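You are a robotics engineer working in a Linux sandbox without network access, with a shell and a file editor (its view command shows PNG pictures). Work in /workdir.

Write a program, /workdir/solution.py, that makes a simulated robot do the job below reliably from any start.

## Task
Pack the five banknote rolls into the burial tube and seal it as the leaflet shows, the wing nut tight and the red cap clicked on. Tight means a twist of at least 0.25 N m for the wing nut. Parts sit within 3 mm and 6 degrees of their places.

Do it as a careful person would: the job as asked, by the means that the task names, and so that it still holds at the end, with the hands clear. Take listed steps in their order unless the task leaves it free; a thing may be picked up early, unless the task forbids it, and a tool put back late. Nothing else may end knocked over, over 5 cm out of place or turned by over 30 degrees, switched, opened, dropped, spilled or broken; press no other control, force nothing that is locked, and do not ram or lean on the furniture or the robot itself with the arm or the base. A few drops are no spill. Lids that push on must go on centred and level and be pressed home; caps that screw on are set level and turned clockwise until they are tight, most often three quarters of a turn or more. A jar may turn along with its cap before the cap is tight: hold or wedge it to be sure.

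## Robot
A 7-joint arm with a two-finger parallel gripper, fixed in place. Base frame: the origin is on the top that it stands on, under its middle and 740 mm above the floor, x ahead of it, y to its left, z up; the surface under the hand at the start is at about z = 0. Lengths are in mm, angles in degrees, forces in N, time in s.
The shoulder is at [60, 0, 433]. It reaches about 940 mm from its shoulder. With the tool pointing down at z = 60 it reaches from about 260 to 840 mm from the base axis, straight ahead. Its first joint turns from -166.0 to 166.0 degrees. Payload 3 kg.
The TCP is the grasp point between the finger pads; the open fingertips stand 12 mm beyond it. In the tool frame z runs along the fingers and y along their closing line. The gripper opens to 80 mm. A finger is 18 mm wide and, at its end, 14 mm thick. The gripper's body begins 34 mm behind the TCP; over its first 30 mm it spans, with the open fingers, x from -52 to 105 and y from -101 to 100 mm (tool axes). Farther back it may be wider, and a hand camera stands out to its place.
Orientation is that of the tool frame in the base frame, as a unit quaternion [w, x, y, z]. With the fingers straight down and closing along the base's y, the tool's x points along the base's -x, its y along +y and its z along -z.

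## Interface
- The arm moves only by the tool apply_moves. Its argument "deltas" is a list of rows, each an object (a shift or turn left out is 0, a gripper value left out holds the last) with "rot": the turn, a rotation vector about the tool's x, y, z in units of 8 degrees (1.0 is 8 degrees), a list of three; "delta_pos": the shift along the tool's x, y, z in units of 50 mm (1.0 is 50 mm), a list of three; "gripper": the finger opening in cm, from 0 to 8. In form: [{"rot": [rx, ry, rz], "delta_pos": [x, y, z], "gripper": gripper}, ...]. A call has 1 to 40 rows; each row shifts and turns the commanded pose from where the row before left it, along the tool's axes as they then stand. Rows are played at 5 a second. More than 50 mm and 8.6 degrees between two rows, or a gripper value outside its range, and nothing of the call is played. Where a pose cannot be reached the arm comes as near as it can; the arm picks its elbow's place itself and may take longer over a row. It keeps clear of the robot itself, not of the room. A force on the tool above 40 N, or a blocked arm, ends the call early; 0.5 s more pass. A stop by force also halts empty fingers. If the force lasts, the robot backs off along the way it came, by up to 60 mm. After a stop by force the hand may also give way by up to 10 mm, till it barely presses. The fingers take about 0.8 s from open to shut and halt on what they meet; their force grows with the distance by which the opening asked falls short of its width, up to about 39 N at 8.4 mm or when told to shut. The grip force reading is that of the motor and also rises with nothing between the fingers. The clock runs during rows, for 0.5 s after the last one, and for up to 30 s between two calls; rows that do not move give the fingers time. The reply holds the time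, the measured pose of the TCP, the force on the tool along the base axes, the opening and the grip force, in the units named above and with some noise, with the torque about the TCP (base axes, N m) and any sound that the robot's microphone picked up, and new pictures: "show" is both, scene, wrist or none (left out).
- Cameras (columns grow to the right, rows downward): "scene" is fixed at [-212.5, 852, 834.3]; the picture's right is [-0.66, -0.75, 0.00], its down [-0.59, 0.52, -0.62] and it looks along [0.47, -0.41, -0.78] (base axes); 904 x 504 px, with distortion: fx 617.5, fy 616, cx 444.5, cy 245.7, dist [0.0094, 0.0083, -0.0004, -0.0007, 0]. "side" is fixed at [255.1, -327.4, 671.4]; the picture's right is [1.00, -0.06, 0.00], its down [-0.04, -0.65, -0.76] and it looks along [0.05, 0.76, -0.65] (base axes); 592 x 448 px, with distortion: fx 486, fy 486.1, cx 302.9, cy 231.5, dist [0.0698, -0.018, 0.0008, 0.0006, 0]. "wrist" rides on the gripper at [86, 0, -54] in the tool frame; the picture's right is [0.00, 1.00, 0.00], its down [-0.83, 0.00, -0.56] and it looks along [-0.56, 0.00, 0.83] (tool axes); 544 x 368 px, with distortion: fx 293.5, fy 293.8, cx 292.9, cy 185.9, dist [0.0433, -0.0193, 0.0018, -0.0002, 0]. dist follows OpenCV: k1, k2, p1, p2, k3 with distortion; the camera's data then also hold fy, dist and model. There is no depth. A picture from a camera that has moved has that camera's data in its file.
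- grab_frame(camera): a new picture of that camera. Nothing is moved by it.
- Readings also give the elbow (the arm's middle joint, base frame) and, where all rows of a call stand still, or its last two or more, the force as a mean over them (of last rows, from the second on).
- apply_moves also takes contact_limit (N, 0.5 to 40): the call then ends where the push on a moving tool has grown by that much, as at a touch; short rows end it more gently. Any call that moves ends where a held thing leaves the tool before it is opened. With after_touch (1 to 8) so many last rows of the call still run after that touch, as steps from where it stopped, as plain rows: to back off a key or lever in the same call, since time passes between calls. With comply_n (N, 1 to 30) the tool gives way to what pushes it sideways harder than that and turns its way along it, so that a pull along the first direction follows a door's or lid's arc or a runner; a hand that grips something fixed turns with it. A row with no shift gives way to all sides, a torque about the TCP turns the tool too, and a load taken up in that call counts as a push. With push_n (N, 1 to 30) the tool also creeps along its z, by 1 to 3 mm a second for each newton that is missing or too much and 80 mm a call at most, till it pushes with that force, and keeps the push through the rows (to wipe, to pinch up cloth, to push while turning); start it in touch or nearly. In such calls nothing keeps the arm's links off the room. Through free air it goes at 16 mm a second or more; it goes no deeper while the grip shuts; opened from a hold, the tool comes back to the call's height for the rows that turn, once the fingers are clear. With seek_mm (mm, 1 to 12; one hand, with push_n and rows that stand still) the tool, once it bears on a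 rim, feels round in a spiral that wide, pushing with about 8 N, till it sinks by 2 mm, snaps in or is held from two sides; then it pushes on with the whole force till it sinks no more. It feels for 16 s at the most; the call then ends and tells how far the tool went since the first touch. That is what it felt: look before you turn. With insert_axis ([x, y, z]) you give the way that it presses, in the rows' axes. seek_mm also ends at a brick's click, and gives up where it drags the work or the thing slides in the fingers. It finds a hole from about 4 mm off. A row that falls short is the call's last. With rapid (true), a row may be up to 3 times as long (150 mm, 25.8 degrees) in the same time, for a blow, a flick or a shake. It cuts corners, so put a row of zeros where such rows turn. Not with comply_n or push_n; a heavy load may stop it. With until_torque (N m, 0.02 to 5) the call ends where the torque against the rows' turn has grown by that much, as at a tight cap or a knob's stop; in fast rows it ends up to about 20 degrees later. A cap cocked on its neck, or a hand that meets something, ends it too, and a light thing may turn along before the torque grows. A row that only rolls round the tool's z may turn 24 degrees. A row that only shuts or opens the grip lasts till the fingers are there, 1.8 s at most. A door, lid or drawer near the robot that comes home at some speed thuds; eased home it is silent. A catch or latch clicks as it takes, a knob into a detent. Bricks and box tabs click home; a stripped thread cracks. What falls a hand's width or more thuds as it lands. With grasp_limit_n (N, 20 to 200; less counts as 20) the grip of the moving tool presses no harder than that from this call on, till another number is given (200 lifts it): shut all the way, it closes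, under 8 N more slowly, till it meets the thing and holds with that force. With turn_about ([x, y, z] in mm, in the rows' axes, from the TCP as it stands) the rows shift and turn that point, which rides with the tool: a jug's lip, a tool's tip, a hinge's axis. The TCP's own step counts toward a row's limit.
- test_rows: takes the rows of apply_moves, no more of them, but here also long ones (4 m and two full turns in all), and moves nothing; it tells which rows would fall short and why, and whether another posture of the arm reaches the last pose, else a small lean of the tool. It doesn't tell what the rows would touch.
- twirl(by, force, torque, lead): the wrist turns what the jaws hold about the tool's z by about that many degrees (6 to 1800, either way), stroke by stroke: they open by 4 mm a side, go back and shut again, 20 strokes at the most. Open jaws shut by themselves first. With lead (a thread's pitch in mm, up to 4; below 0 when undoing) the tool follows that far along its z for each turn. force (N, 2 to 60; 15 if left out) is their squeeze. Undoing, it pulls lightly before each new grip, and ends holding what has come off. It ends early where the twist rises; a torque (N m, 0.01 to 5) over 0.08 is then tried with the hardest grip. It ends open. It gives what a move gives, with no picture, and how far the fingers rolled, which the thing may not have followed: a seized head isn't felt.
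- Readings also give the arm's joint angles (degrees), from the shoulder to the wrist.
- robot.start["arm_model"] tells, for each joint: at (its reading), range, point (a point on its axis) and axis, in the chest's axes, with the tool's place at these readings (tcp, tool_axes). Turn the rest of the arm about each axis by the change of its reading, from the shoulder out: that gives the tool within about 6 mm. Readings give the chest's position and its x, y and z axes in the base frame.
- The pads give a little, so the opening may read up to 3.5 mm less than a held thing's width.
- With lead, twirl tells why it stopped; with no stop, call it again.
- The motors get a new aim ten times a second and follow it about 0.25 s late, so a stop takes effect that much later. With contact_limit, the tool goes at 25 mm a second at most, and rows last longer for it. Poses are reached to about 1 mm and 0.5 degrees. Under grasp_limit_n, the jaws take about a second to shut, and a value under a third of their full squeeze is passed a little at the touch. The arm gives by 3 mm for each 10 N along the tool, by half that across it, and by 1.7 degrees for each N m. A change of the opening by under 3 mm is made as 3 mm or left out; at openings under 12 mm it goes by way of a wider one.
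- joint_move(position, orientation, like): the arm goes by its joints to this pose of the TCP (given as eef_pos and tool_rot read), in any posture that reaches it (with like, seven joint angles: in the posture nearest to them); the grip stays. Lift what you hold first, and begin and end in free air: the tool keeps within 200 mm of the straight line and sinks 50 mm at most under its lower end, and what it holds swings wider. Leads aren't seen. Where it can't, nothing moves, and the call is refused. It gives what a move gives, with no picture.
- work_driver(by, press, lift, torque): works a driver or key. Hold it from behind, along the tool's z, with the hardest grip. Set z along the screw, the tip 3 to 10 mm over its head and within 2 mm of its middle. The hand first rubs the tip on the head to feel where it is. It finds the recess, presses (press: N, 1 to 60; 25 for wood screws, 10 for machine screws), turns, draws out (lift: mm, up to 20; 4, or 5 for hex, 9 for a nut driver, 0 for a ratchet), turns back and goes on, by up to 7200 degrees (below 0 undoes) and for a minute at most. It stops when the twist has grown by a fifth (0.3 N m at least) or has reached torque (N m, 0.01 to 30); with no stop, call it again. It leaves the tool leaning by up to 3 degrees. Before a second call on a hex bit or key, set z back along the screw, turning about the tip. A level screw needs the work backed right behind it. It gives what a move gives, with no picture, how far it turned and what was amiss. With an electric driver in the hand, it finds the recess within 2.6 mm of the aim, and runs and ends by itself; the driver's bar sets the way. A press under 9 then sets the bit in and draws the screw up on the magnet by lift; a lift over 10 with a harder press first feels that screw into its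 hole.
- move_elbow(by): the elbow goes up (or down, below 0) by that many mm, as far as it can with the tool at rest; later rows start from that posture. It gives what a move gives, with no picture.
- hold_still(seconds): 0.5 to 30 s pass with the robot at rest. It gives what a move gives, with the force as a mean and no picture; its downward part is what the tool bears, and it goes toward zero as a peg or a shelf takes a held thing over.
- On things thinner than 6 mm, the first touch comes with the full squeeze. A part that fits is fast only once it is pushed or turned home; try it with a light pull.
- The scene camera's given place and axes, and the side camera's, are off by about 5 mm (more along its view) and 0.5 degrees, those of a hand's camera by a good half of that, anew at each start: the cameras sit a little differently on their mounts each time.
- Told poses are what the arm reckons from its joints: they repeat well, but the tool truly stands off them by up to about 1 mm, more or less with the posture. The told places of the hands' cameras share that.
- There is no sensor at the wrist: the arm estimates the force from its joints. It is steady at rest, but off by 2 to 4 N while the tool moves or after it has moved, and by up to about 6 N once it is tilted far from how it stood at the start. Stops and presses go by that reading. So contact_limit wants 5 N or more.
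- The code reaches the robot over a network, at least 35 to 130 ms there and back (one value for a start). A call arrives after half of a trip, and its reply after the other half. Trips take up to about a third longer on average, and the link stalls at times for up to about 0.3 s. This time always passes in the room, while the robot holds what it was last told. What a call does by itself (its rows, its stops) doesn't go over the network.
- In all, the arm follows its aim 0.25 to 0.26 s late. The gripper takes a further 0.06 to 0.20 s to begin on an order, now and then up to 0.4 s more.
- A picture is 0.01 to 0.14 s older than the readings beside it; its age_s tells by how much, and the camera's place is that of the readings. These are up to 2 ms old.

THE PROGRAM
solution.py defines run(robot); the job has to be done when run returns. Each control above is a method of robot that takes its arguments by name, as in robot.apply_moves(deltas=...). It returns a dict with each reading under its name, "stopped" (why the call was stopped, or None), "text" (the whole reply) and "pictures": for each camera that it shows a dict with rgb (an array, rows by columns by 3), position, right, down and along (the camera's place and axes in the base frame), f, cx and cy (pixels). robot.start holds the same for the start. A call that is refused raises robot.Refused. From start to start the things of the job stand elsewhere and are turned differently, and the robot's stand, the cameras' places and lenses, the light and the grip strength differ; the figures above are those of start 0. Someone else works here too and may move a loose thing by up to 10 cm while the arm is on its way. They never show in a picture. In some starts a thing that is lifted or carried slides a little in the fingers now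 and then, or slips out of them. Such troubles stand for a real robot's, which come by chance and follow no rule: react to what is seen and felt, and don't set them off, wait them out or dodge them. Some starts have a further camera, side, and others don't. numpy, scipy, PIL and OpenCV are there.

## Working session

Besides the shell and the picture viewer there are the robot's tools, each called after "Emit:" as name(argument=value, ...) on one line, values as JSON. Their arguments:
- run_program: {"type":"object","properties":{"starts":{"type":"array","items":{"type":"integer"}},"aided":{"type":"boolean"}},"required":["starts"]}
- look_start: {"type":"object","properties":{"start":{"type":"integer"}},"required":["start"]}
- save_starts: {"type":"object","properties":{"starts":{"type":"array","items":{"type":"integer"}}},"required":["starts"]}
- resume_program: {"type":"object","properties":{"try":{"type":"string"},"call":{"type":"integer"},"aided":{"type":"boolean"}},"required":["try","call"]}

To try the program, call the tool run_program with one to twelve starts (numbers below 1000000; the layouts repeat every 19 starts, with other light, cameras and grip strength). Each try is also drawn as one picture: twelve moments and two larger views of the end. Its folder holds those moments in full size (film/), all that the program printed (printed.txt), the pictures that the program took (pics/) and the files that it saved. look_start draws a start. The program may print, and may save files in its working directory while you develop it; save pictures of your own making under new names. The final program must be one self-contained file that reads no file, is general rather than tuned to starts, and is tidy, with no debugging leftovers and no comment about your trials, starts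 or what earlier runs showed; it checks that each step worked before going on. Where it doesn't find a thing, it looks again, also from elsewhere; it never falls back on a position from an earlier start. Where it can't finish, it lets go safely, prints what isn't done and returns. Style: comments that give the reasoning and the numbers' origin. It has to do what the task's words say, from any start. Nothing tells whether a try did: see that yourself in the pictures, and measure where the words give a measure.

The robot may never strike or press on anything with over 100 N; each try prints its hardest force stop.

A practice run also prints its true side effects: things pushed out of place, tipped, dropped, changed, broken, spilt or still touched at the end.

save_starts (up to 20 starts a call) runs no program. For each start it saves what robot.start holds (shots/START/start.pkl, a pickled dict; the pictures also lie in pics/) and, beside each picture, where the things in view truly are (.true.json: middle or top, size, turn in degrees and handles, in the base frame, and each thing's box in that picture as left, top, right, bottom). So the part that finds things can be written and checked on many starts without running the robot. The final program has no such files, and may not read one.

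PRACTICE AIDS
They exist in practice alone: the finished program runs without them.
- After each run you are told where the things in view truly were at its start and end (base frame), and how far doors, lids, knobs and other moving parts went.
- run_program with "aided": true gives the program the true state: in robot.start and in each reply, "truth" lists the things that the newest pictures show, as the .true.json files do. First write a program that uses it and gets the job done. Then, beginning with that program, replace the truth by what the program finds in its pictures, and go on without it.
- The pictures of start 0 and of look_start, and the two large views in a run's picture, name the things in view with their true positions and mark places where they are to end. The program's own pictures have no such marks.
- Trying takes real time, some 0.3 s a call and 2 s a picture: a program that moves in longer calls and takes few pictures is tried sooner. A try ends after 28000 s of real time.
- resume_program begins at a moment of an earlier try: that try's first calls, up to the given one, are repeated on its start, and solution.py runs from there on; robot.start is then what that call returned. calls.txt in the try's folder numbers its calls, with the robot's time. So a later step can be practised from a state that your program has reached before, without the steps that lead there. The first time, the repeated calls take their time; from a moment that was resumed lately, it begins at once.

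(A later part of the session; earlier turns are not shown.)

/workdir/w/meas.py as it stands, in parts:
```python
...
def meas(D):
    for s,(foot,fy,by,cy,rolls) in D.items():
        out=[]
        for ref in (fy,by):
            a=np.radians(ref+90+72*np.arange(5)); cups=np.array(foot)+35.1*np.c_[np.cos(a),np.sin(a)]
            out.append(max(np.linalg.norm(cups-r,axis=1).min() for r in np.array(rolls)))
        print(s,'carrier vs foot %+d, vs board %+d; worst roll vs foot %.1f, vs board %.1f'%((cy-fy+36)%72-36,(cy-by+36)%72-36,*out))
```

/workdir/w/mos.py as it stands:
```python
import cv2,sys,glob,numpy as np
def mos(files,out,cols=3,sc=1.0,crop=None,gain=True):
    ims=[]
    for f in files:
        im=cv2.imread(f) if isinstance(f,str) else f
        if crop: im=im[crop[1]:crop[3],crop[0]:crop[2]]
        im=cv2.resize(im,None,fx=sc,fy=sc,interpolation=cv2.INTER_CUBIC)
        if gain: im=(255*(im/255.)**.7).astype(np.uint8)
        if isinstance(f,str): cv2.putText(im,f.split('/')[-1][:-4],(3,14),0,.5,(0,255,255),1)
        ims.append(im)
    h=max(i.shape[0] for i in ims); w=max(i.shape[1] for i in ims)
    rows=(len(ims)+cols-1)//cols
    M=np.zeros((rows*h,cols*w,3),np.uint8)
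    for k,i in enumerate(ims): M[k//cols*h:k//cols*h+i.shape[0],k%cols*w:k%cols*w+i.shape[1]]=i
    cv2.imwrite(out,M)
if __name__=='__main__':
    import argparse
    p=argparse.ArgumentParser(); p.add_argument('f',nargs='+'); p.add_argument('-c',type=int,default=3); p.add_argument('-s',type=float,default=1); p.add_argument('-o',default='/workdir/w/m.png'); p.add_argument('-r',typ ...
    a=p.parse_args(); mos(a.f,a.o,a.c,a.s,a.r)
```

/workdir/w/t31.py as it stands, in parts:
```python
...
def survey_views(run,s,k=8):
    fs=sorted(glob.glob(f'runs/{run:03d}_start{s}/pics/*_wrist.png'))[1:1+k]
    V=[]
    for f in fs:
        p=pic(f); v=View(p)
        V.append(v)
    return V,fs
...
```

View /workdir/w/m.png

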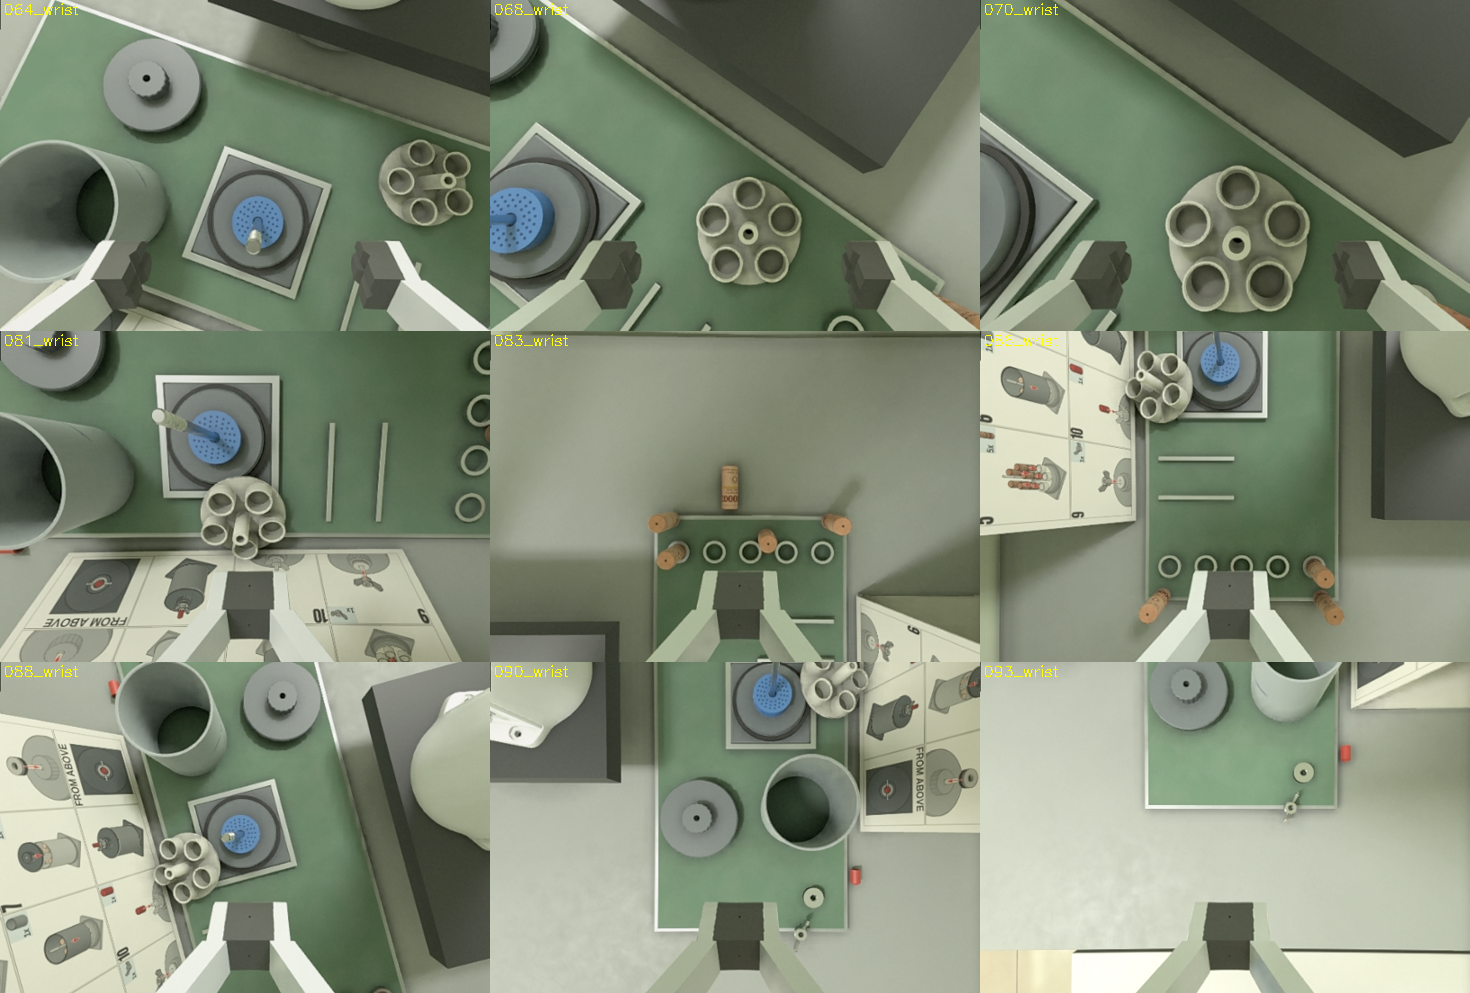

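```bash
cd /workdir && cat src/b_parts.py src/g_plan.py
```

```text
# ---------------------------------------------------------------------------------------------
# The kit. A part's origin is the middle of its underside, with z up as in the leaflet.

BORE = 4.3                                  # all that goes on the 8 mm rod has this hole
CUPS = [put(turn(Z * 72 * k), X * 35.1) for k in range(5)]
CUP_FLOOR, CUP_RIM = 4.0, 21.5
WING = [(8.2, 1.3), (22.4, 8.2), (24.7, 18.0), (20.1, 21.3), (8.2, 11.5)]

SHAPES = {shape.name: shape for shape in (
    Shape([Tube(58, 0, 6, bore=52.1)], 6, "ring"),
    Shape([Tube(27, 0, 14, bore=4.5)], 3, "puck", "blue"),
    Shape([Tube(50.5, 0, CUP_FLOOR, bore=BORE), Tube(8, CUP_FLOOR, 48, bore=BORE)]
          + [Tube(15.15, CUP_FLOOR, CUP_RIM, bore=12.65, at=c[:2]) for c in CUPS], 5, "carrier"),
    Shape([Tube(10.7, 0, 2, top=12), Tube(12, 2, 63), Tube(12, 63, 65, top=10.7), Tube(1.7, -0.1, 65.1)],
          2.5, "roll", "orange"),
    Shape([Tube(55.2, 0, 110, bore=52.1)], 6, "pipe"),
    Shape([Tube(51.5, 0, 10, bore=BORE), Tube(57.8, 10, 16, bore=BORE), Tube(20.5, 16, 31.5, bore=BORE)],
          4, "lid"),
    Shape([Tube(15, 0, 9, bore=4.4)], 2, "washer"),
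    Shape([Tube(9.3, 0, 12, bore=4.2), Tube(9.3, 12, 13, bore=4.2, top=8.1), prism(WING, (-1.8, 1.8)),
           prism([(-x, z) for x, z in WING], (-1.8, 1.8))], 1.8, "nut"),
    Shape([Tube(7.4, 0, 20.5, bore=4), Tube(7.4, 20.5, 23, top=4)], 1.5, "cap", "red", dome=20))}

SMALL = ("washer", "nut", "cap")

# The foot: a square plate, the spigot that ring and pipe go round, and the rod.
PLATE, SPIGOT, ROD_TIP = 10.0, 24.0, 186.0
FOOT = Shape([box((-60, 60), (-60, 60), (0, PLATE)), Tube(51.5, PLATE, SPIGOT, top=49.3),
              Tube(4, SPIGOT, ROD_TIP)], 5)

# Where each part's underside comes to rest, above the foot's: the heights of the parts under it.
# The nut slides down to where its thread takes, and is then screwed down onto the washer.
SEATS = {"ring": PLATE, "puck": SPIGOT, "carrier": SPIGOT + 14, "pipe": PLATE + 6, "lid": 116.0,
         "washer": 147.5, "nut": 164.0, "cap": 177.4}
NUT_DOWN, THREAD_PITCH = 156.5, 1.25        # an M8 thread

# The board's frame: the origin is on the table under its middle, x points to the leaflet, y along
# the board. Fixed on it are the foot's frame, two rails for the ring and five roll holders.
BOARD_TOP, RAIL_TOP, BOARD_HALF = 8.0, 14.0, np.array([150.0, 350.0])
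FOOT_PLACE = np.array([30.0, 0.0, BOARD_TOP])
RAILS = [box((12, 128), (y - 3, y + 3), (BOARD_TOP, RAIL_TOP)) for y in (130, 190)]
HOLDERS = [Tube(17, BOARD_TOP, 16, bore=12.8, at=(x, 295)) for x in range(-110, 111, 55)]
BOARD = Shape([box((-150, 150), (-350, 350), (0, BOARD_TOP))], 10,
              lines=rectangle(144, 344, BOARD_TOP) + rectangle(68.6, 68.6, 16, 30)
              + rectangle(60.8, 60.8, 16, 30))
FRAME = Shape([box((-38.6, 98.6), (-68.6, 68.6), (BOARD_TOP, 16))], 4,
              lines=rectangle(68.6, 68.6, 16, 30) + rectangle(60.8, 60.8, 16, 30))
FITTINGS = Shape(RAILS + HOLDERS, 6)

# The leaflet leans back at 60 degrees on a prop; the origin is under its lower edge.
CARD = [(0, -210, 5), (0, 210, 5), (148, 210, 266), (148, -210, 266)]
LEAFLET = Shape([prism([(-3, 0), (195, 0), (153, 266), (148, 266)], (-210, 210))], 10,
                lines=list(zip(CARD, CARD[1:] + CARD[:1])))
LEAFLET_PLACE = np.array([169.5, 0.0, 0.0])

# The table, and the two walls of the corner it stands in (the board's frame).
TABLE = Shape([box((-1500, 1500), (-1500, 1500), (-300, 0))], 500)
WALLS = Shape([box((365, 900), (-1500, 1500), (0, 1500)), box((-1500, 900), (620, 1200), (0, 1500))], 500)



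# ---------------------------------------------------------------------------------------------
# Ways to hold the parts, and the choice among them

PAD, FINGERTIP = 4.3, 12.0      # the middle and the end of the pads, beyond the TCP
PAD_HALF = np.array([9, 7.75])  # half of their width and of their length


def pad_drop(lean):
    """How far the pads' lowest corner is under their middle."""
    return PAD_HALF @ [abs(np.sin(np.radians(lean))), np.cos(np.radians(lean))]


def pinch(pad, lean, heading=0):
    """The hand pose that has the pads' middle at a point."""
    return shift(pad) @ stance(heading, lean) @ shift(-Z * PAD)


class Hold:
    """The tool's pose in a part's frame. The part is width wide there; the jaws come and go with
    spare mm more."""

    def __init__(self, T, width, spare=14, cost=0.0):
        self.T, self.width, self.spare, self.cost = T, width, spare, cost


# With the fingers straight down the rod would strike the palm long before the big parts are home.
# Leaning by about 40 degrees lets it pass between the palm and the camera. Lying parts are taken
# with the hand leaning one way, so that it leans the other way once they stand.
STEEP = (38, 43, 47)
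HOLDS = {
    "ring": [Hold(pinch((0, y, pad_drop(a) + z), a), 6, 16, 10 * (z + 2))
             for a in STEEP + (0, 20, -20) for y in (-55, 55) for z in (-2, 0.8)],
    "puck": [Hold(pinch((2, 0, pad_drop(a) + z), a), 54, cost=4 * z)
             for a in STEEP + (0, 10, 20, 30, -10, -20, -28) for z in (2, 5)],
    "carrier": [Hold(pinch((1, 0, 42), a, heading), 16)
                for a in STEEP[:2] + (0,) for heading in range(0, 72, 12)],
    "roll": [Hold(pinch((2 * np.sign(a), 0, 57 if abs(a) < 40 else 52), a), 24, 13, 0.2 * abs(a))
             for a in (12, 24, 34, 44, 62, 0, -28, -43, -52)],
    "pipe": [Hold(pinch((0, y, 104), a), 3, 16) for a in STEEP[:2] + (0, -20) for y in (-53.6, 53.6)],
    "lid": [Hold(pinch((1, 0, pad_drop(a) + 18), a), 43, 12) for a in STEEP[:2] + (0, 20, -20)],
    "washer": [Hold(pinch((0, 0, pad_drop(a) + 1.6), a), 30, cost=0.5 * abs(a))
               for a in (0, 10, -10, 20, -20, 30)],
    "nut": [Hold(pinch((0, 0, pad_drop(0) + 1.6), 0), 18)],
    "cap": [Hold(pinch((6 * np.sign(a), 0, 15), a), 15, cost=0.3 * abs(a)) for a in (-43, -50, -58, 62, 70)]
    + [Hold(pinch((0, 0, 20), 0), 15)],
}
SYMMETRY = {"carrier": 72, "nut": 180}      # all others are round; they are tried every 10 degrees


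class Goal:
    """A pose for a part. The part goes in straight down through its last depth mm, and is let go
    between fall[0] and fall[1] mm above the pose. With peek, the hand first looks from beside it."""

    def __init__(self, T, depth=0.0, fall=(0.0, 0.0), cost=0.0, peek=False):
        self.T, self.depth, self.fall, self.cost, self.peek = T, depth, fall, cost, peek


class Berth:
    """Where the hand takes or leaves a part that is turned so at its goal: the hand's pose when it
    is clear above it (top), and the posture that the joint move there ends in."""

    def __init__(self, cost, goal, turned_by, top, q):
        self.cost, self.goal, self.turned_by, self.top, self.q = cost, goal, turned_by, top, q


def room(tools, opening, things):
    """The gap that hand poses leave. The body needs 2.5 mm more than the fingers, being farther
    from the camera; table and board are so well known that fingertips may come 3 mm nearer."""
    floors = [t for t in things if t.shape in (TABLE, BOARD)]
    tips = put(tools, finger_points(opening))
    return np.min([gap(put(tools, HAND_BODY), things, far=8) - 2.5, gap(tips, floors, far=2) * 3,
                   gap(tips, [t for t in things if t not in floors], far=6)], axis=0)


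TIGHT = 1.5     # the least room to plan with: the arm is true to about 1 mm


def lowest_lift(tools, opening, things, fall):
    """For each hand pose, the least lift within fall that leaves room, and the room there. Things
    stand on the table, so room only grows with the lift."""
    def lifted(heights):
        return room(tools + heights[:, None, None] * (shift(Z) - np.eye(4)), opening, things)

    low, high = (np.full(len(tools), float(h)) for h in fall)
    enough = np.minimum(TIGHT + 0.5, lifted(high) - 0.1)
    high = np.where(lifted(low) >= enough, low, high)
    while (high - low).max() > 0.4:
        middle = (low + high) / 2
        good = lifted(middle) >= enough
        low, high = np.where(good, low, middle), np.where(good, middle, high)
    return high, lifted(high + 3 * (high > fall[0]))


def aloft(tool, points, things):
    """The hand pose raised till the points are at travel height and well clear of all."""
    tool = raised(tool, max(20, TRAVEL_HEIGHT - put(tool, points)[:, 2].min()))
    for _ in range(14):
        if gap(put(tool, points), things) > 20:
            break
        tool = raised(tool, 12)
    return tool


def best_berth(shape, hold, goals, things, near, taken=None):
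    """The best way to have the hand at one of the goals with this hold, or None. taken is the part
    itself where it is still to be taken."""
    opening = hold.width + (hold.spare if taken else 8)
    turns, options = [turn(Z * a) for a in range(0, 360, SYMMETRY.get(shape.name, 10))], []
    for goal in goals:
        tools = goal.T @ np.array(turns) @ hold.T
        keep = np.flatnonzero((tools[:, 2, 2] < 0.1) & (np.abs(tools[:, 2, 1]) < 0.37))     # jaws about level
        if len(keep):
            keep = keep[room(shift(Z * goal.fall[1]) @ tools[keep], opening, things) >= TIGHT]
        if len(keep):
            lifts, rooms = lowest_lift(tools[keep], opening, things, goal.fall)
            # A fall, a narrow gap and slanting jaws all count against a berth.
            costs = 0.5 * lifts + 8 * np.clip(4.5 - rooms, 0, None) + 60 * np.abs(tools[keep, 2, 1])
            options += [(goal.cost + cost, goal, turns[k], raised(tools[k], lift))
                        for cost, k, lift in zip(costs, keep, lifts)]
    points = np.concatenate([hand_points(80)[::3], put(inv(hold.T), shape.skin)])
    best = None
    for cost, goal, turned_by, tool in sorted(options, key=lambda o: o[0]):
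        if best and cost + 10 > best.cost:
            break
        if not len(postures(tool)):
            continue
        top = aloft(raised(goal.T @ turned_by @ hold.T, goal.depth), points, things)
        way = np.array(between(tool, top, 15, 10))
        if min(room(way, opening, things).min(), room(tool[None], hold.width, things)[0] + 1) < TIGHT:
            continue
        if taken and room(way[:4], opening, [taken]).min() < 1:
            continue
        # From beside the rod the camera sees its tip, which the part hides from straight above.
        ahead = unit((tool[:3, 3] - put(tool, X)) * [1, 1, 0])
        gate = shift(ahead * (shape.high[0] + 30) * (goal.peek and tool[2, 0] > -0.35)) @ top
        if gap(put(gate, points), things + [TRUNK]) <= 12:
            continue
        found = best_posture([tool, top, gate], things, near)
        if found and (best is None or cost + found[0] < best.cost):
            best = Berth(cost + found[0], goal, turned_by, top, found[1][-1])
    return best


def contacts(part):
    """Pairs of opposite points where the jaws can take a part however it lies, each with a cost."""
    if part.name == "nut":      # across the hub, or on the wing tips
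        return [(put(part.T, [P, P * [-1, -1, 1]]), 50) for P in np.array([(0, 9, 7), (24.5, 0, 16)])]
    if abs(part.T[2, 2]) > 0.9 or part.name not in ("roll", "cap"):
        return []
    radius, length = part.shape.high[::2]
    across = np.outer([1, -1], radius * unit(np.cross(Z, part.T[:3, 2])))
    stations = (length / 2, 9, length - 9) if part.name == "roll" else (length / 2,)
    return ([(put(part.T, Z * z) + across, 50 + 0.3 * abs(z - length / 2)) for z in stations]
            + [(put(part.T, [0 * Z, length * Z]) + Z * radius / 4, 80)])


def free_holds(part, things):
    """Holds for a part as it happens to lie: about level jaws, leaning either way, and as low as
    there is room. Best are those where both points of contact lie well inside the pads."""
    holds = []
    for (P, cost), side, lean in itertools.product(contacts(part), (90, -90), (-26, -13, 0, 15, 30, 40, 48)):
        span = P[0] - P[1]
        ahead, width = np.cross(Z, unit(span)), norm(span[:2])
        tools = np.array([pinch(P.mean(0) + ahead * way, lean, heading_of(span) + side)
                          for way in (0, -3, 3)])
        lifts, clear = lowest_lift(tools, width + 13, things, (0, 12))
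        tools[:, 2, 3] += lifts
        inside = (PAD_HALF - np.abs(put(inv(tools), P)[..., ::2] - [0, PAD])).min((1, 2))
        inside[clear < TIGHT] = -np.inf
        if inside.max() > -0.5 and abs(unit(span)[2]) < 0.4:    # steeper, it would slide on the pads
            holds.append(Hold(inv(part.T) @ tools[inside.argmax()], width, 13, cost - 4 * inside.max()))
    return holds


class Choice:
    """The ways to take one of some like parts, each worked out when it is first needed. Holds that
    have led to trouble (shunned) are used only if the others are much worse."""

    def __init__(self, parts, things, near, shunned=()):
        self.others = {part: [t for t in things if t is not part] for part in parts}
        self.ways = [(hold.cost + 60 * shunned.count(hold), hold, part) for part in parts
                     for hold in HOLDS[part.name] + free_holds(part, self.others[part])]
        self.ways.sort(key=lambda way: way[0])
        self.near, self.takes = near, {}

    def take(self, part, hold):
        if (part, hold) not in self.takes:
            self.takes[part, hold] = best_berth(part.shape, hold, [Goal(part.T)], self.others[part],
                                                self.near, taken=part)
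        return self.takes[part, hold]

    def transfer(self, goals):
        """The best part to take, its hold, and the berths for taking it and for leaving it at one
        of the goals; or None."""
        best, leaves = (np.inf,), {}
        for cost, hold, part in self.ways:
            leave = leaves.get(hold, False)
            if leave is None or cost + (leave.cost if leave else 5) + 8 > best[0]:
                continue
            take = self.take(part, hold)
            if take and not leave:
                leave = leaves[hold] = best_berth(part.shape, hold, goals, self.others[part], take.q)
            if take and leave and cost + take.cost + leave.cost < best[0]:
                best = cost + take.cost + leave.cost, part, hold, take, leave
        return best[1:] or None
```

```bash
cd /workdir && cat src/h_hand.py
```

```text
# ---------------------------------------------------------------------------------------------
# Taking parts and putting them down

# The squeeze in N: gentle for paper and for the thin cap, the gripper's full force for the rest.
FULL_SQUEEZE = 200
SQUEEZE = {"roll": 26, "cap": 26}
TOUCH = 7       # N; the force reading is off by up to 4 N while the arm moves


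def unspun(found, before):
    """A round part's turn about its own axis cannot be seen, so it stays as it was taken to be."""
    if found.name in SYMMETRY:
        return found
    leaned = swing(before.T[:3, 2], found.T[:3, 2]) @ before.T
    return Thing(found.shape, pose(leaned[:3, :3], found.T[:3, 3]))


class Hands(Bench):
    def relocated(self, thing, views):
        """The thing as fresh pictures show it, close to where it was thought to be."""
        others, small = self.screens(thing), thing.name in SMALL
        flat = min(abs(wrap(tilt_of(thing.T), 90)), abs(tilt_of(thing.T) - LYING["nut"])) < 0.5
        slack = np.array([2, 2, 0, 0, 0, 5] if flat else [2, 2, 1, 2, 2, 4])
        found = thing
        for size in (1, 0.4) if small else ():
            found = best_motion(found, shakes(found.middle, size * slack), views, others, "fine")[1]
        found = fit(found, views, others, 1.5 * slack, (2, 1.5) if small else (5, 3.5, 2.5, 1.5))
        merit, sights = merit_of(found, views[-1:], others), evidence(found, views[-1:], others)[1]
        self.trace("relocated", thing=thing, found=found, views=views, merit=merit, sights=sights)
        if sights > 0.25 and merit < 0.7 * sure(thing.name):      # a mostly hidden thing tells nothing
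            raise Trouble(f"the {thing.name} is not where it was")
        return self.replace(thing, unspun(found, thing))

    def take(self, thing, hold, berth):
        """Go over the thing, look again from two heights, grip it and lift it."""
        arm, opening, self.hold = self.arm, hold.width + hold.spare, hold
        self.travel(berth.q)
        views = [self.look(opening=80)]
        self.review(views[0], thing)
        thing = self.relocated(thing, views)
        above = raised(thing.T @ berth.turned_by @ hold.T, 60)
        if arm.aim[2, 3] > above[2, 3] + 30:
            wide = room(np.array(between(above, arm.aim, 20, 10)), 80, self.things()).min() > 3
            arm.glide(above, opening=80 if wide else opening)
            views.append(self.look())
            self.review(views[-1], thing)
            thing = self.relocated(thing, views)
        # The plan left 1.5 mm of room; the fresh look may use up part of that.
        tool = thing.T @ berth.turned_by @ hold.T
        if room(tool[None], opening, self.things(thing))[0] < 0.8:
            tool = raised(tool, lowest_lift(tool[None], opening, self.things(thing), (0, 1.5))[0][0])
        if room(np.array(between(arm.aim, tool, 10, 10)), opening, self.things(thing)).min() < 0.3:
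            raise Trouble(f"there is no room to take the {thing.name}")
        arm.glide(raised(tool, min(30, arm.aim[2, 3] - tool[2, 3])), opening=opening, speed=60)
        stopped = arm.move(tool, speed=25, contact_limit=TOUCH + 1)
        if stopped and norm(arm.tool[:3, 3] - tool[:3, 3]) > 2:
            raise Trouble(f"the fingers met something on the way to the {thing.name}")
        arm.clicked = False
        arm.grip(0, grasp_limit_n=SQUEEZE.get(thing.name, FULL_SQUEEZE))
        self.trace("gripped", goal=tool)
        if not self.grips():
            arm.grip(opening)
            raise Trouble(f"the {thing.name} is not between the fingers")
        self.loose.remove(thing)
        self.held = Thing(thing.shape, inv(tool) @ thing.T @ berth.turned_by)
        top = raised(arm.aim, berth.top[2, 3] - arm.aim[2, 3])
        arm.glide((raised(arm.aim, 12), 40), top, speed=120, loaded=True)

    def grips(self):
        """The pads give and have grooves, so the opening may read up to 3.5 mm too little."""
        return max(1, self.hold.width - 5) < self.arm.width < self.hold.width + 3

    def study_load(self, view):
        """Measure how the part sits in the fingers."""
        tool = self.arm.tool
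        thing = self.held.moved(tool)
        if hidden(thing.skin, view.eye, self.things(), 1).mean() > 0.15:
            return      # the rod can get between the camera and the load
        found, merit = pose_in_hand(thing, view, tool, put(tool, Z * PAD))
        self.trace("in hand", thing=thing, found=unspun(found, thing), views=[view], merit=merit)
        if not self.grips() or merit < 0.13:        # low, as the fingers hide much of it
            raise Trouble(f"the {thing.name} is not seen in the hand")
        self.held = unspun(found, thing).moved(inv(tool))

    def stack_error(self, view):
        """Where this picture shows the foot and what is built on it, as a motion from where they
        are thought to be. It takes up the arm's own error in this posture."""
        group = [self.foot, self.frame] + self.built
        error = correction(group, [view], self.screens(*group), [2, 2, 0.5, 0.1, 0.1, 0.3], (4, 3, 2, 1.5))
        self.trace("stack", thing=self.foot, found=self.foot.moved(error), views=[view], group=[t.moved(error) for t in group])
        return error

    def watch_carrier(self, view):
        """The carrier has play on the rod and turns freely. Note how a picture shows it and its
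        rolls now; returns that motion."""
        error, others = self.stack_error(view), self.screens(*self.built[2:])
        group = [t.moved(error) for t in self.built[2:]]
        turns = slides(group[0].T, [0], [0], range(-20, 21))
        # A roll has play in its cup, so it counts for less.
        merit = sum(matches(t, turns, [view], others + [o for o in group if o is not t])
                    * (0.3 if t.name == "roll" else 1) for t in group)
        rough = turns[merit.argmax()]
        group = [t.moved(rough) for t in group]
        likeness, sights = evidence(group[0], [view], others + group[1:])
        if sights < 0.25 or likeness < 0.5 * sure("carrier"):
            return np.eye(4)    # with the camera's side of the hand down, it is out of view from high up
        fine = correction(group, [view], others, [0.5, 0.5, 0, 0, 0, 2], (3, 2, 1.5))
        change = inv(error) @ fine @ rough @ error
        self.trace("cups", thing=self.built[2].moved(error), found=self.built[2].moved(error @ change), views=[view], group=[t.moved(error @ change) for t in self.built[2:]], like=likeness, sights=sights, off=wrap(heading_of((change @ self.built[2].T)[:, 0]) - self.heading, 72))
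        self.built[2:] = [t.moved(change) for t in self.built[2:]]
        return change

    def aim_load(self, berth):
        """Look at the load and at its goal; returns the hand pose that would seat it."""
        view, goal = self.look(), berth.goal
        self.study_load(view)
        if goal.depth and self.held.name == "roll":
            goal.T = self.watch_carrier(view) @ goal.T
        error = self.stack_error(view) if goal.depth else np.eye(4)
        return error @ goal.T @ berth.turned_by @ inv(self.held.T)

    def bring(self, berth):
        """Carry the part to just above where it first meets something; returns the seating pose."""
        self.travel(berth.q)
        seat, depth = self.aim_load(berth), berth.goal.depth or berth.goal.fall[1]
        way = [raised(seat, max(berth.top[2, 3] - seat[2, 3], depth + 12)), raised(seat, depth + 8)]
        if room(np.array(between(*way, 10, 10)), self.arm.width, self.things()).min() < -1:
            raise Trouble(f"there is no room for the hand with the {self.held.name}")
        self.arm.glide(*way, speed=120)
        if berth.goal.depth:
            seat = self.aim_load(berth)
            self.arm.glide(raised(seat, depth + 4), speed=30)
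        return seat

    def lower(self, berth, seat):
        """Lower the part till it is home, or as far as the hand has room. Where it catches on a
        rim, feel round for the way in."""
        arm, name, goal = self.arm, self.held.name, berth.goal
        (lift,), (clear,) = lowest_lift(seat[None], self.hold.width + 8, self.things(), goal.fall)
        if clear < -1 and goal.depth:
            raise Trouble(f"there is no room for the hand with the {name}")
        aimed = seat[:2, 3]
        for feel in (True, True, False):
            # Slowly where it enters and where it lands, as a stop comes 0.25 s late.
            inside = max(lift, arm.tool[2, 3] - seat[2, 3] - 10)
            stopped = arm.move((raised(seat, inside), 12), (raised(seat, max(lift, min(inside, 4))), 25),
                               (raised(seat, lift or -2.5), 8), contact_limit=TOUCH, loaded=True)
            self.trace("lowered", goal=seat, lift=lift)
            if not self.grips():
                raise Trouble(f"the {name} left the fingers on its way in")
            if not stopped or arm.tool[2, 3] < seat[2, 3] + max(lift + 2.5, 4 if goal.peek else 6):
                return
            if not (feel and goal.depth):
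                raise Trouble(f"the {name} does not go down to its place")
            arm.move(rest=2, loaded=True, push_n=8, seek_mm=3, insert_axis=(-arm.tool[2, :3]).tolist())
            self.trace("felt", goal=seat, text=arm.reply["stopped"])
            arm.aim = arm.tool
            seat = shift((arm.tool[:3, 3] - seat[:3, 3]) * [1, 1, 0]) @ seat
            if norm(seat[:2, 3] - aimed) > 7:       # more than two spirals of 3 mm
                raise Trouble(f"the {name} slid off beside its place")

    def press(self, force, way):
        """Press straight down, slowly as the stop comes 0.25 s late, and ease off again. The arm
        gives by up to half a millimetre for each newton."""
        arm, give = self.arm, force / 2 + 2
        if not arm.move(raised(arm.aim, -way - give), speed=6, contact_limit=force, loaded=True):
            arm.move(raised(arm.aim, give), speed=25, loaded=True)
        self.trace("pressed", text=self.arm.reply["stopped"])

    def let_go(self, height):
        """Open by 4 mm a side, which frees the pads, and leave straight up."""
        arm = self.arm
        arm.grip(self.hold.width + 8)
        self.held = None
        arm.aim = arm.tool if arm.astray() else arm.aim
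        arm.glide((raised(arm.aim, 16), 40), raised(arm.aim, max(20, height - arm.aim[2, 3])))

    def back_off(self):
        """After trouble: up and clear. A load that is gone has fallen about where it was."""
        arm = self.arm
        arm.move(rest=2, loaded=True)
        if self.held and not self.grips():
            lost, self.held = self.held.moved(arm.tool), None
            fall = lost.skin[:, 2].min() - self.level(lost.middle)
            self.loose.append(Thing(lost.shape, raised(lost.T, -fall), doubt=True))
        top = aloft(arm.tool, self.body(), self.things())
        arm.move((raised(arm.tool, 16), 40), top, speed=100)

    def trace(self, *what, **data):
        pass
```

```bash
cd /workdir && ls runs/033_start132/pics/*.png | xargs -n1 basename | tr '\n' ' ' | sed 's/_wrist.png//g'; echo; cat runs/033_start132/printed.txt; grep -v "apply_moves$\|joint_move$" runs/033_start133/calls.txt | head; ls runs/033_start133/pics/*.png | xargs -n1 basename | tr '\n' ' ' | sed 's/_wrist.png//g'; tail -60 runs/033_start133/calls.txt | tr '\n' ';'
```

```text
000_scene.png 000_side.png 000 002 005 007 010 012 015 017 019 023 025 032 035 041 044 046 055 057 064 068 070 077 080 086 089 091 098 100 105 108 111 113 121 123 127 131 134 136 143 146 150 153 156 158 160 162 165 167 171 173 176 178 181 183 193 195 197 199 202 204 210 212 217 220 223 225 233 240 242 248 250 255 258 260 262 264 271 273 279 282 284 290 292 298 301 304 306 308 314 316 322 324 327 331 333 339 341 346 348 429 432 434 437 439 448 450 455 458 464 
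Trouble with the roll: the roll is not where it was.
Trouble with the roll: the arm was stopped on its way (the held thing left the tool; the commanded pose is now the measured one).
The nut resists with 0.61 N m.
The cap has clicked.
The tube is packed and sealed.
000_scene.png 000_side.png 000 002 005 008 010 013 015 018 021 024 026 033 036 042 046 048 057 059 065 068 070 077 079 086 089 091 099 101 106 109 112 114 122 124 128 132 135 138 144 147 151 154 157 160 162 165 168 170 177 179 184 187 189 193 195 202 210 212 220 222 226 230 232 235 238 240 247 249 256 258 260 268 270 276 278 281 284 286 292 294 302 304 307 311 313 319 321 326 330 410 413 416 418 420 430 432 434 436 446 448 453 456 462 357 765.4 s apply_moves;358 767.1 s apply_moves;359 768.4 s apply_moves;360 769.6 s apply_moves;361 770.8 s apply_moves;362 772.0 s apply_moves;363 773.1 s apply_moves;364 774.5 s apply_moves;365 775.9 s apply_moves;366 776.9 s apply_moves;367 779.8 s joint_move;368 781.0 s joint_move;369 781.8 s apply_moves;370 783.8 s joint_move;371 784.6 s apply_moves;372 788.9 s joint_move;373 789.7 s apply_moves;374 790.8 s apply_moves;375 791.5 s apply_moves;376 793.3 s apply_moves;377 795.3 s apply_moves;378 796.3 s apply_moves;379 798.3 s apply_moves;380 799.7 s joint_move;381 801.0 s joint_move;382 802.0 s apply_moves;383 803.4 s apply_moves;384 804.7 s joint_move;385 805.4 s apply_moves;386 807.4 s joint_move;387 808.1 s apply_moves;388 813.4 s joint_move;389 814.8 s apply_moves;390 815.9 s apply_moves;391 816.7 s apply_moves;392 818.0 s apply_moves;393 819.7 s apply_moves;394 820.9 s apply_moves;395 822.9 s apply_moves;396 826.3 s joint_move;397 829.0 s joint_move;398 829.9 s joint_move;399 830.7 s apply_moves;400 832.0 s apply_moves;401 832.8 s apply_moves;402 833.9 s apply_moves;403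 835.9 s apply_moves;404 837.4 s apply_moves;405 838.6 s apply_moves;406 840.0 s apply_moves;407 841.8 s joint_move;408 844.3 s joint_move;409 845.0 s apply_moves;410 846.9 s apply_moves;411 848.0 s apply_moves;412 850.8 s apply_moves;413 854.1 s apply_moves;414 855.7 s apply_moves;415 857.1 s apply_moves;416 859.0 s apply_moves;
```

View /workdir/runs/033_start132/film.png

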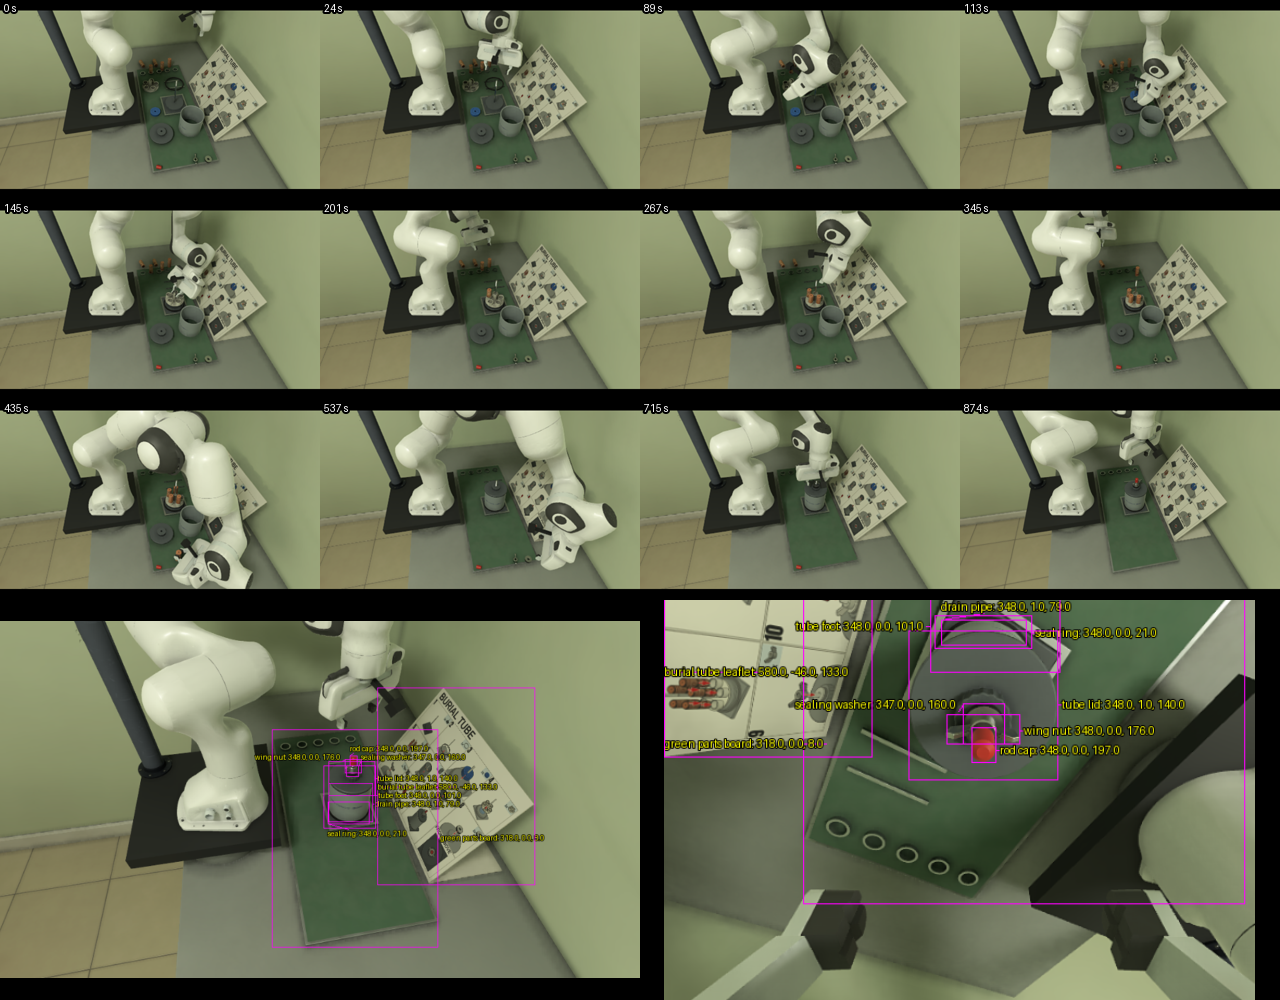

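```bash
cd /workdir && P=runs/033_start132/pics; Q=runs/033_start133/pics; python3 w/mos.py $P/255_wrist.png $P/258_wrist.png $P/279_wrist.png $Q/420_wrist.png $Q/430_wrist.png $Q/432_wrist.png $Q/448_wrist.png $Q/456_wrist.png $Q/462_wrist.png -c 3 -s 0.9
```

```text
(no output)
```

View /workdir/w/m.png

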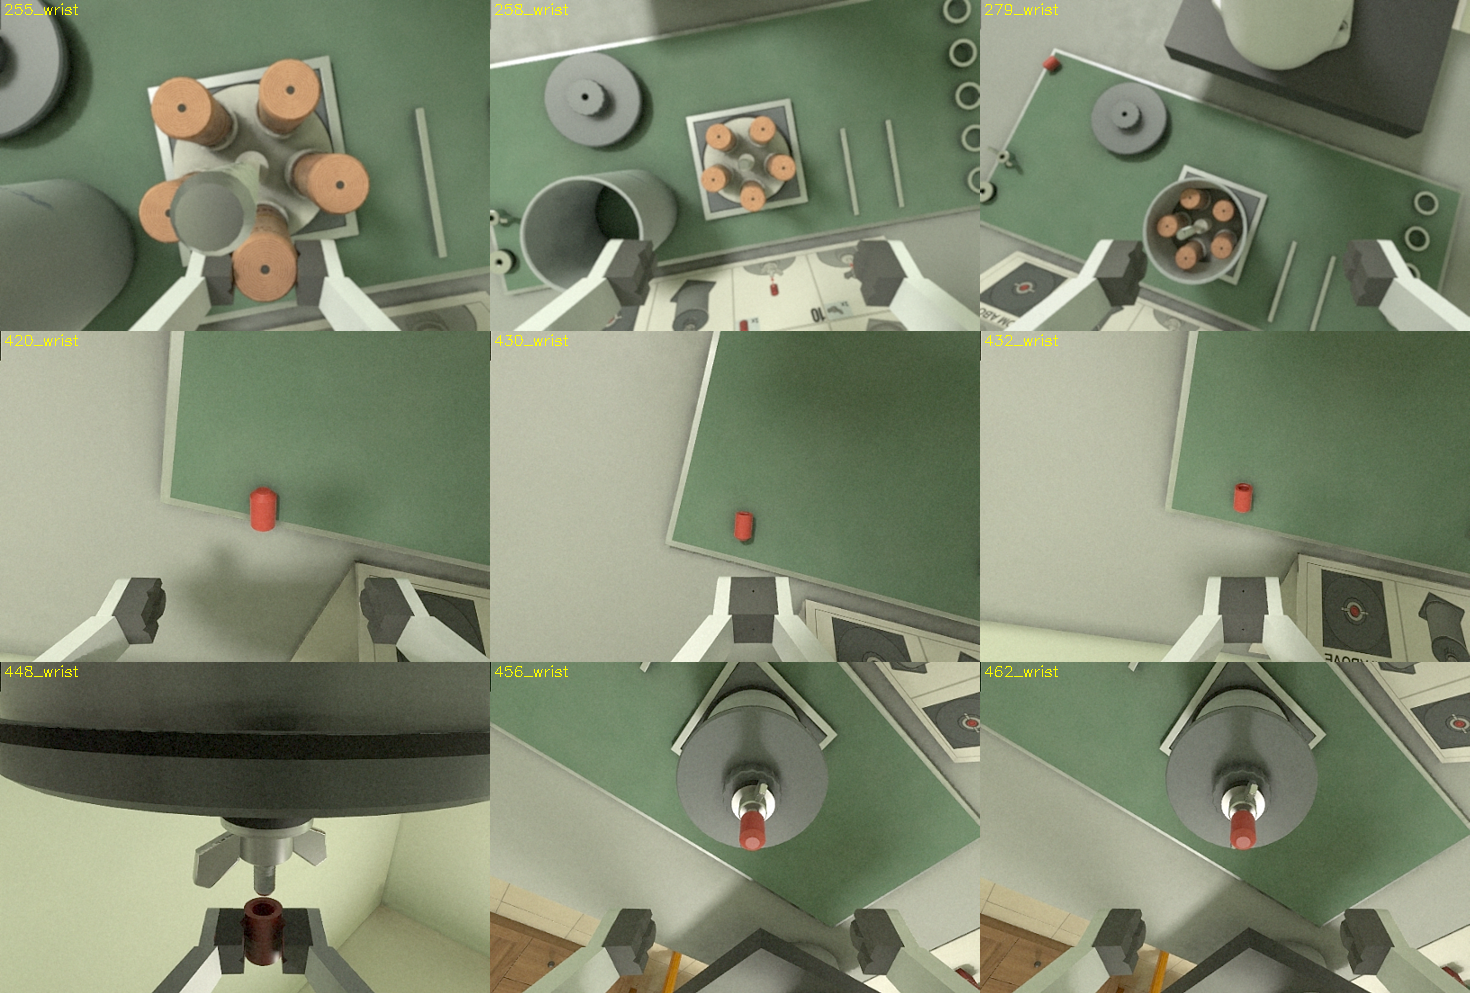

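```bash
cd /workdir && cp solution.py w/final_033.py && cat w/meas.py && cd w && python3 -c "
from meas import meas
meas({127:((349,-201),-90,-90,-89,[(321,-221),(319,-180),(359,-233),(358,-166),(382,-199)]),
128:((348,50),-91,-90,-91,[(382,49),(358,16),(319,71),(319,31),(359,82)]),
129:((348,300),-90,-90,-90,[(358,332),(358,267),(383,300),(318,279),(319,320)]),
130:((348,-50),-91,-90,-91,[(320,-29),(320,-71),(383,-51),(359,-83),(359,-17)]),
131:((348,50),-91,-90,-90,[(360,17),(383,49),(321,28),(320,71),(358,83)]),
132:((348,0),-91,-90,-91,[(320,-20),(358,-33),(321,21),(360,34)]),
133:((348,400),-91,-90,-91,[(320,420),(358,366),(319,380),(359,432),(383,399)]),
134:((211,-281),-136,-135,-136,[(194,-312),(205,-246),(241,-265),(234,-306),(175,-276)]),
135:((348,-50),-90,-90,-91,[(320,-30),(358,-84),(382,-51),(359,-18),(319,-71)]),
136:((348,50),-91,-90,-90,[(383,50),(319,29),(319,71),(358,84)]),
137:((348,0),-91,-90,-90,[(359,33),(320,-20),(359,-32),(320,21),(384,1)])})"; cat drops.py; cat build.py; P=../runs/033_start136/pics; ls $P/*.png | xargs -n1 basename | tr '\n' ' ' | sed 's/_wrist.png//g'
```

```text
import numpy as np
def meas(D):
    for s,(foot,fy,by,cy,rolls) in D.items():
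        out=[]
        for ref in (fy,by):
            a=np.radians(ref+90+72*np.arange(5)); cups=np.array(foot)+35.1*np.c_[np.cos(a),np.sin(a)]
            out.append(max(np.linalg.norm(cups-r,axis=1).min() for r in np.array(rolls)))
        print(s,'carrier vs foot %+d, vs board %+d; worst roll vs foot %.1f, vs board %.1f'%((cy-fy+36)%72-36,(cy-by+36)%72-36,*out))
127 carrier vs foot +1, vs board +1; worst roll vs foot 2.9, vs board 2.9
128 carrier vs foot +0, vs board -1; worst roll vs foot 1.3, vs board 1.7
129 carrier vs foot +0, vs board +0; worst roll vs foot 1.6, vs board 1.6
130 carrier vs foot +0, vs board -1; worst roll vs foot 1.1, vs board 1.0
131 carrier vs foot +1, vs board +0; worst roll vs foot 2.6, vs board 2.0
132 carrier vs foot +0, vs board -1; worst roll vs foot 1.0, vs board 1.4
133 carrier vs foot +0, vs board -1; worst roll vs foot 1.3, vs board 1.4
134 carrier vs foot +0, vs board -1; worst roll vs foot 1.8, vs board 1.8
135 carrier vs foot -1, vs board -1; worst roll vs foot 1.5, vs board 1.5
136 carrier vs foot +1, vs board +0; worst roll vs foot 1.6, vs board 1.0
137 carrier vs foot +1, vs board +0; worst roll vs foot 1.8, vs board 1.4
import glob,re,sys
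for f in sorted(glob.glob('/workdir/runs/0*_start*/log.txt')):
    if int(f.split('/')[-2][:3])<int(sys.argv[1]): continue
    L=open(f).read().split('\n')
    for i,l in enumerate(L):
        if l.startswith('Trouble') and ('left the' in l or 'not seen in the hand' in l):
            g=[x for x in L[:i] if ' gripped ' in x][-1]; stop=[x for x in L[max(0,i-4):i] if 'STOP' in x]
            nx=[x for x in L[i:i+25] if ' examined ' in x and 'E[' in x][:2]
            n0=int(g.split()[0][1:]); n1=int(stop[-1].split()[0][1:]) if stop else -1
            print(f.split('/')[-2],l.split(':')[0][17:],'call+%d'%(n1-n0),stop and stop[-1].split()[2],re.search(r'p\[[^]]*\]',g).group(0),[re.search(r'd\[[^]]*\]',x).group(0)+re.search(r' t\d+/\d+',x).group(0) for x in nx][-1:])
import glob,sys,re,ast
s='\n\n\n'.join(open(f).read().strip('\n') for f in sorted(glob.glob('/workdir/src/[a-y]_*.py')))+'\n'
if not sys.argv[1:]:
    s=re.sub(r'(?m)^ *self\.trace\(.*\n','',s)
    s=s.replace("\n    def trace(self, *what, **data):\n        pass\n","")
    assert 'trace' not in s.replace('retrace','')
for f in sys.argv[1:]: s+='\n\n'+open(f).read()
compile(s,'solution.py','exec'); open('/workdir/solution.py','w').write(s); print(s.count('\n'),'lines', 'DEV' if sys.argv[1:] else 'FINAL')
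000_scene.png 000_side.png 000 002 004 007 009 012 014 017 019 022 024 032 034 040 045 048 062 072 074 081 083 090 093 095 102 104 111 114 116 124 126 130 134 137 139 145 148 152 155 158 160 167 170 174 177 180 182 188 190 195 198 201 204 207 209 217 224 226 233 235 239 242 244 248 250 252 259 261 268 270 272 276 278 281 283 289 291 298 300 303 305 307 314 316 321 323 326 329 332 334 343 346 351 353 430 433 435 437 439 447 449 454 456 462 
```

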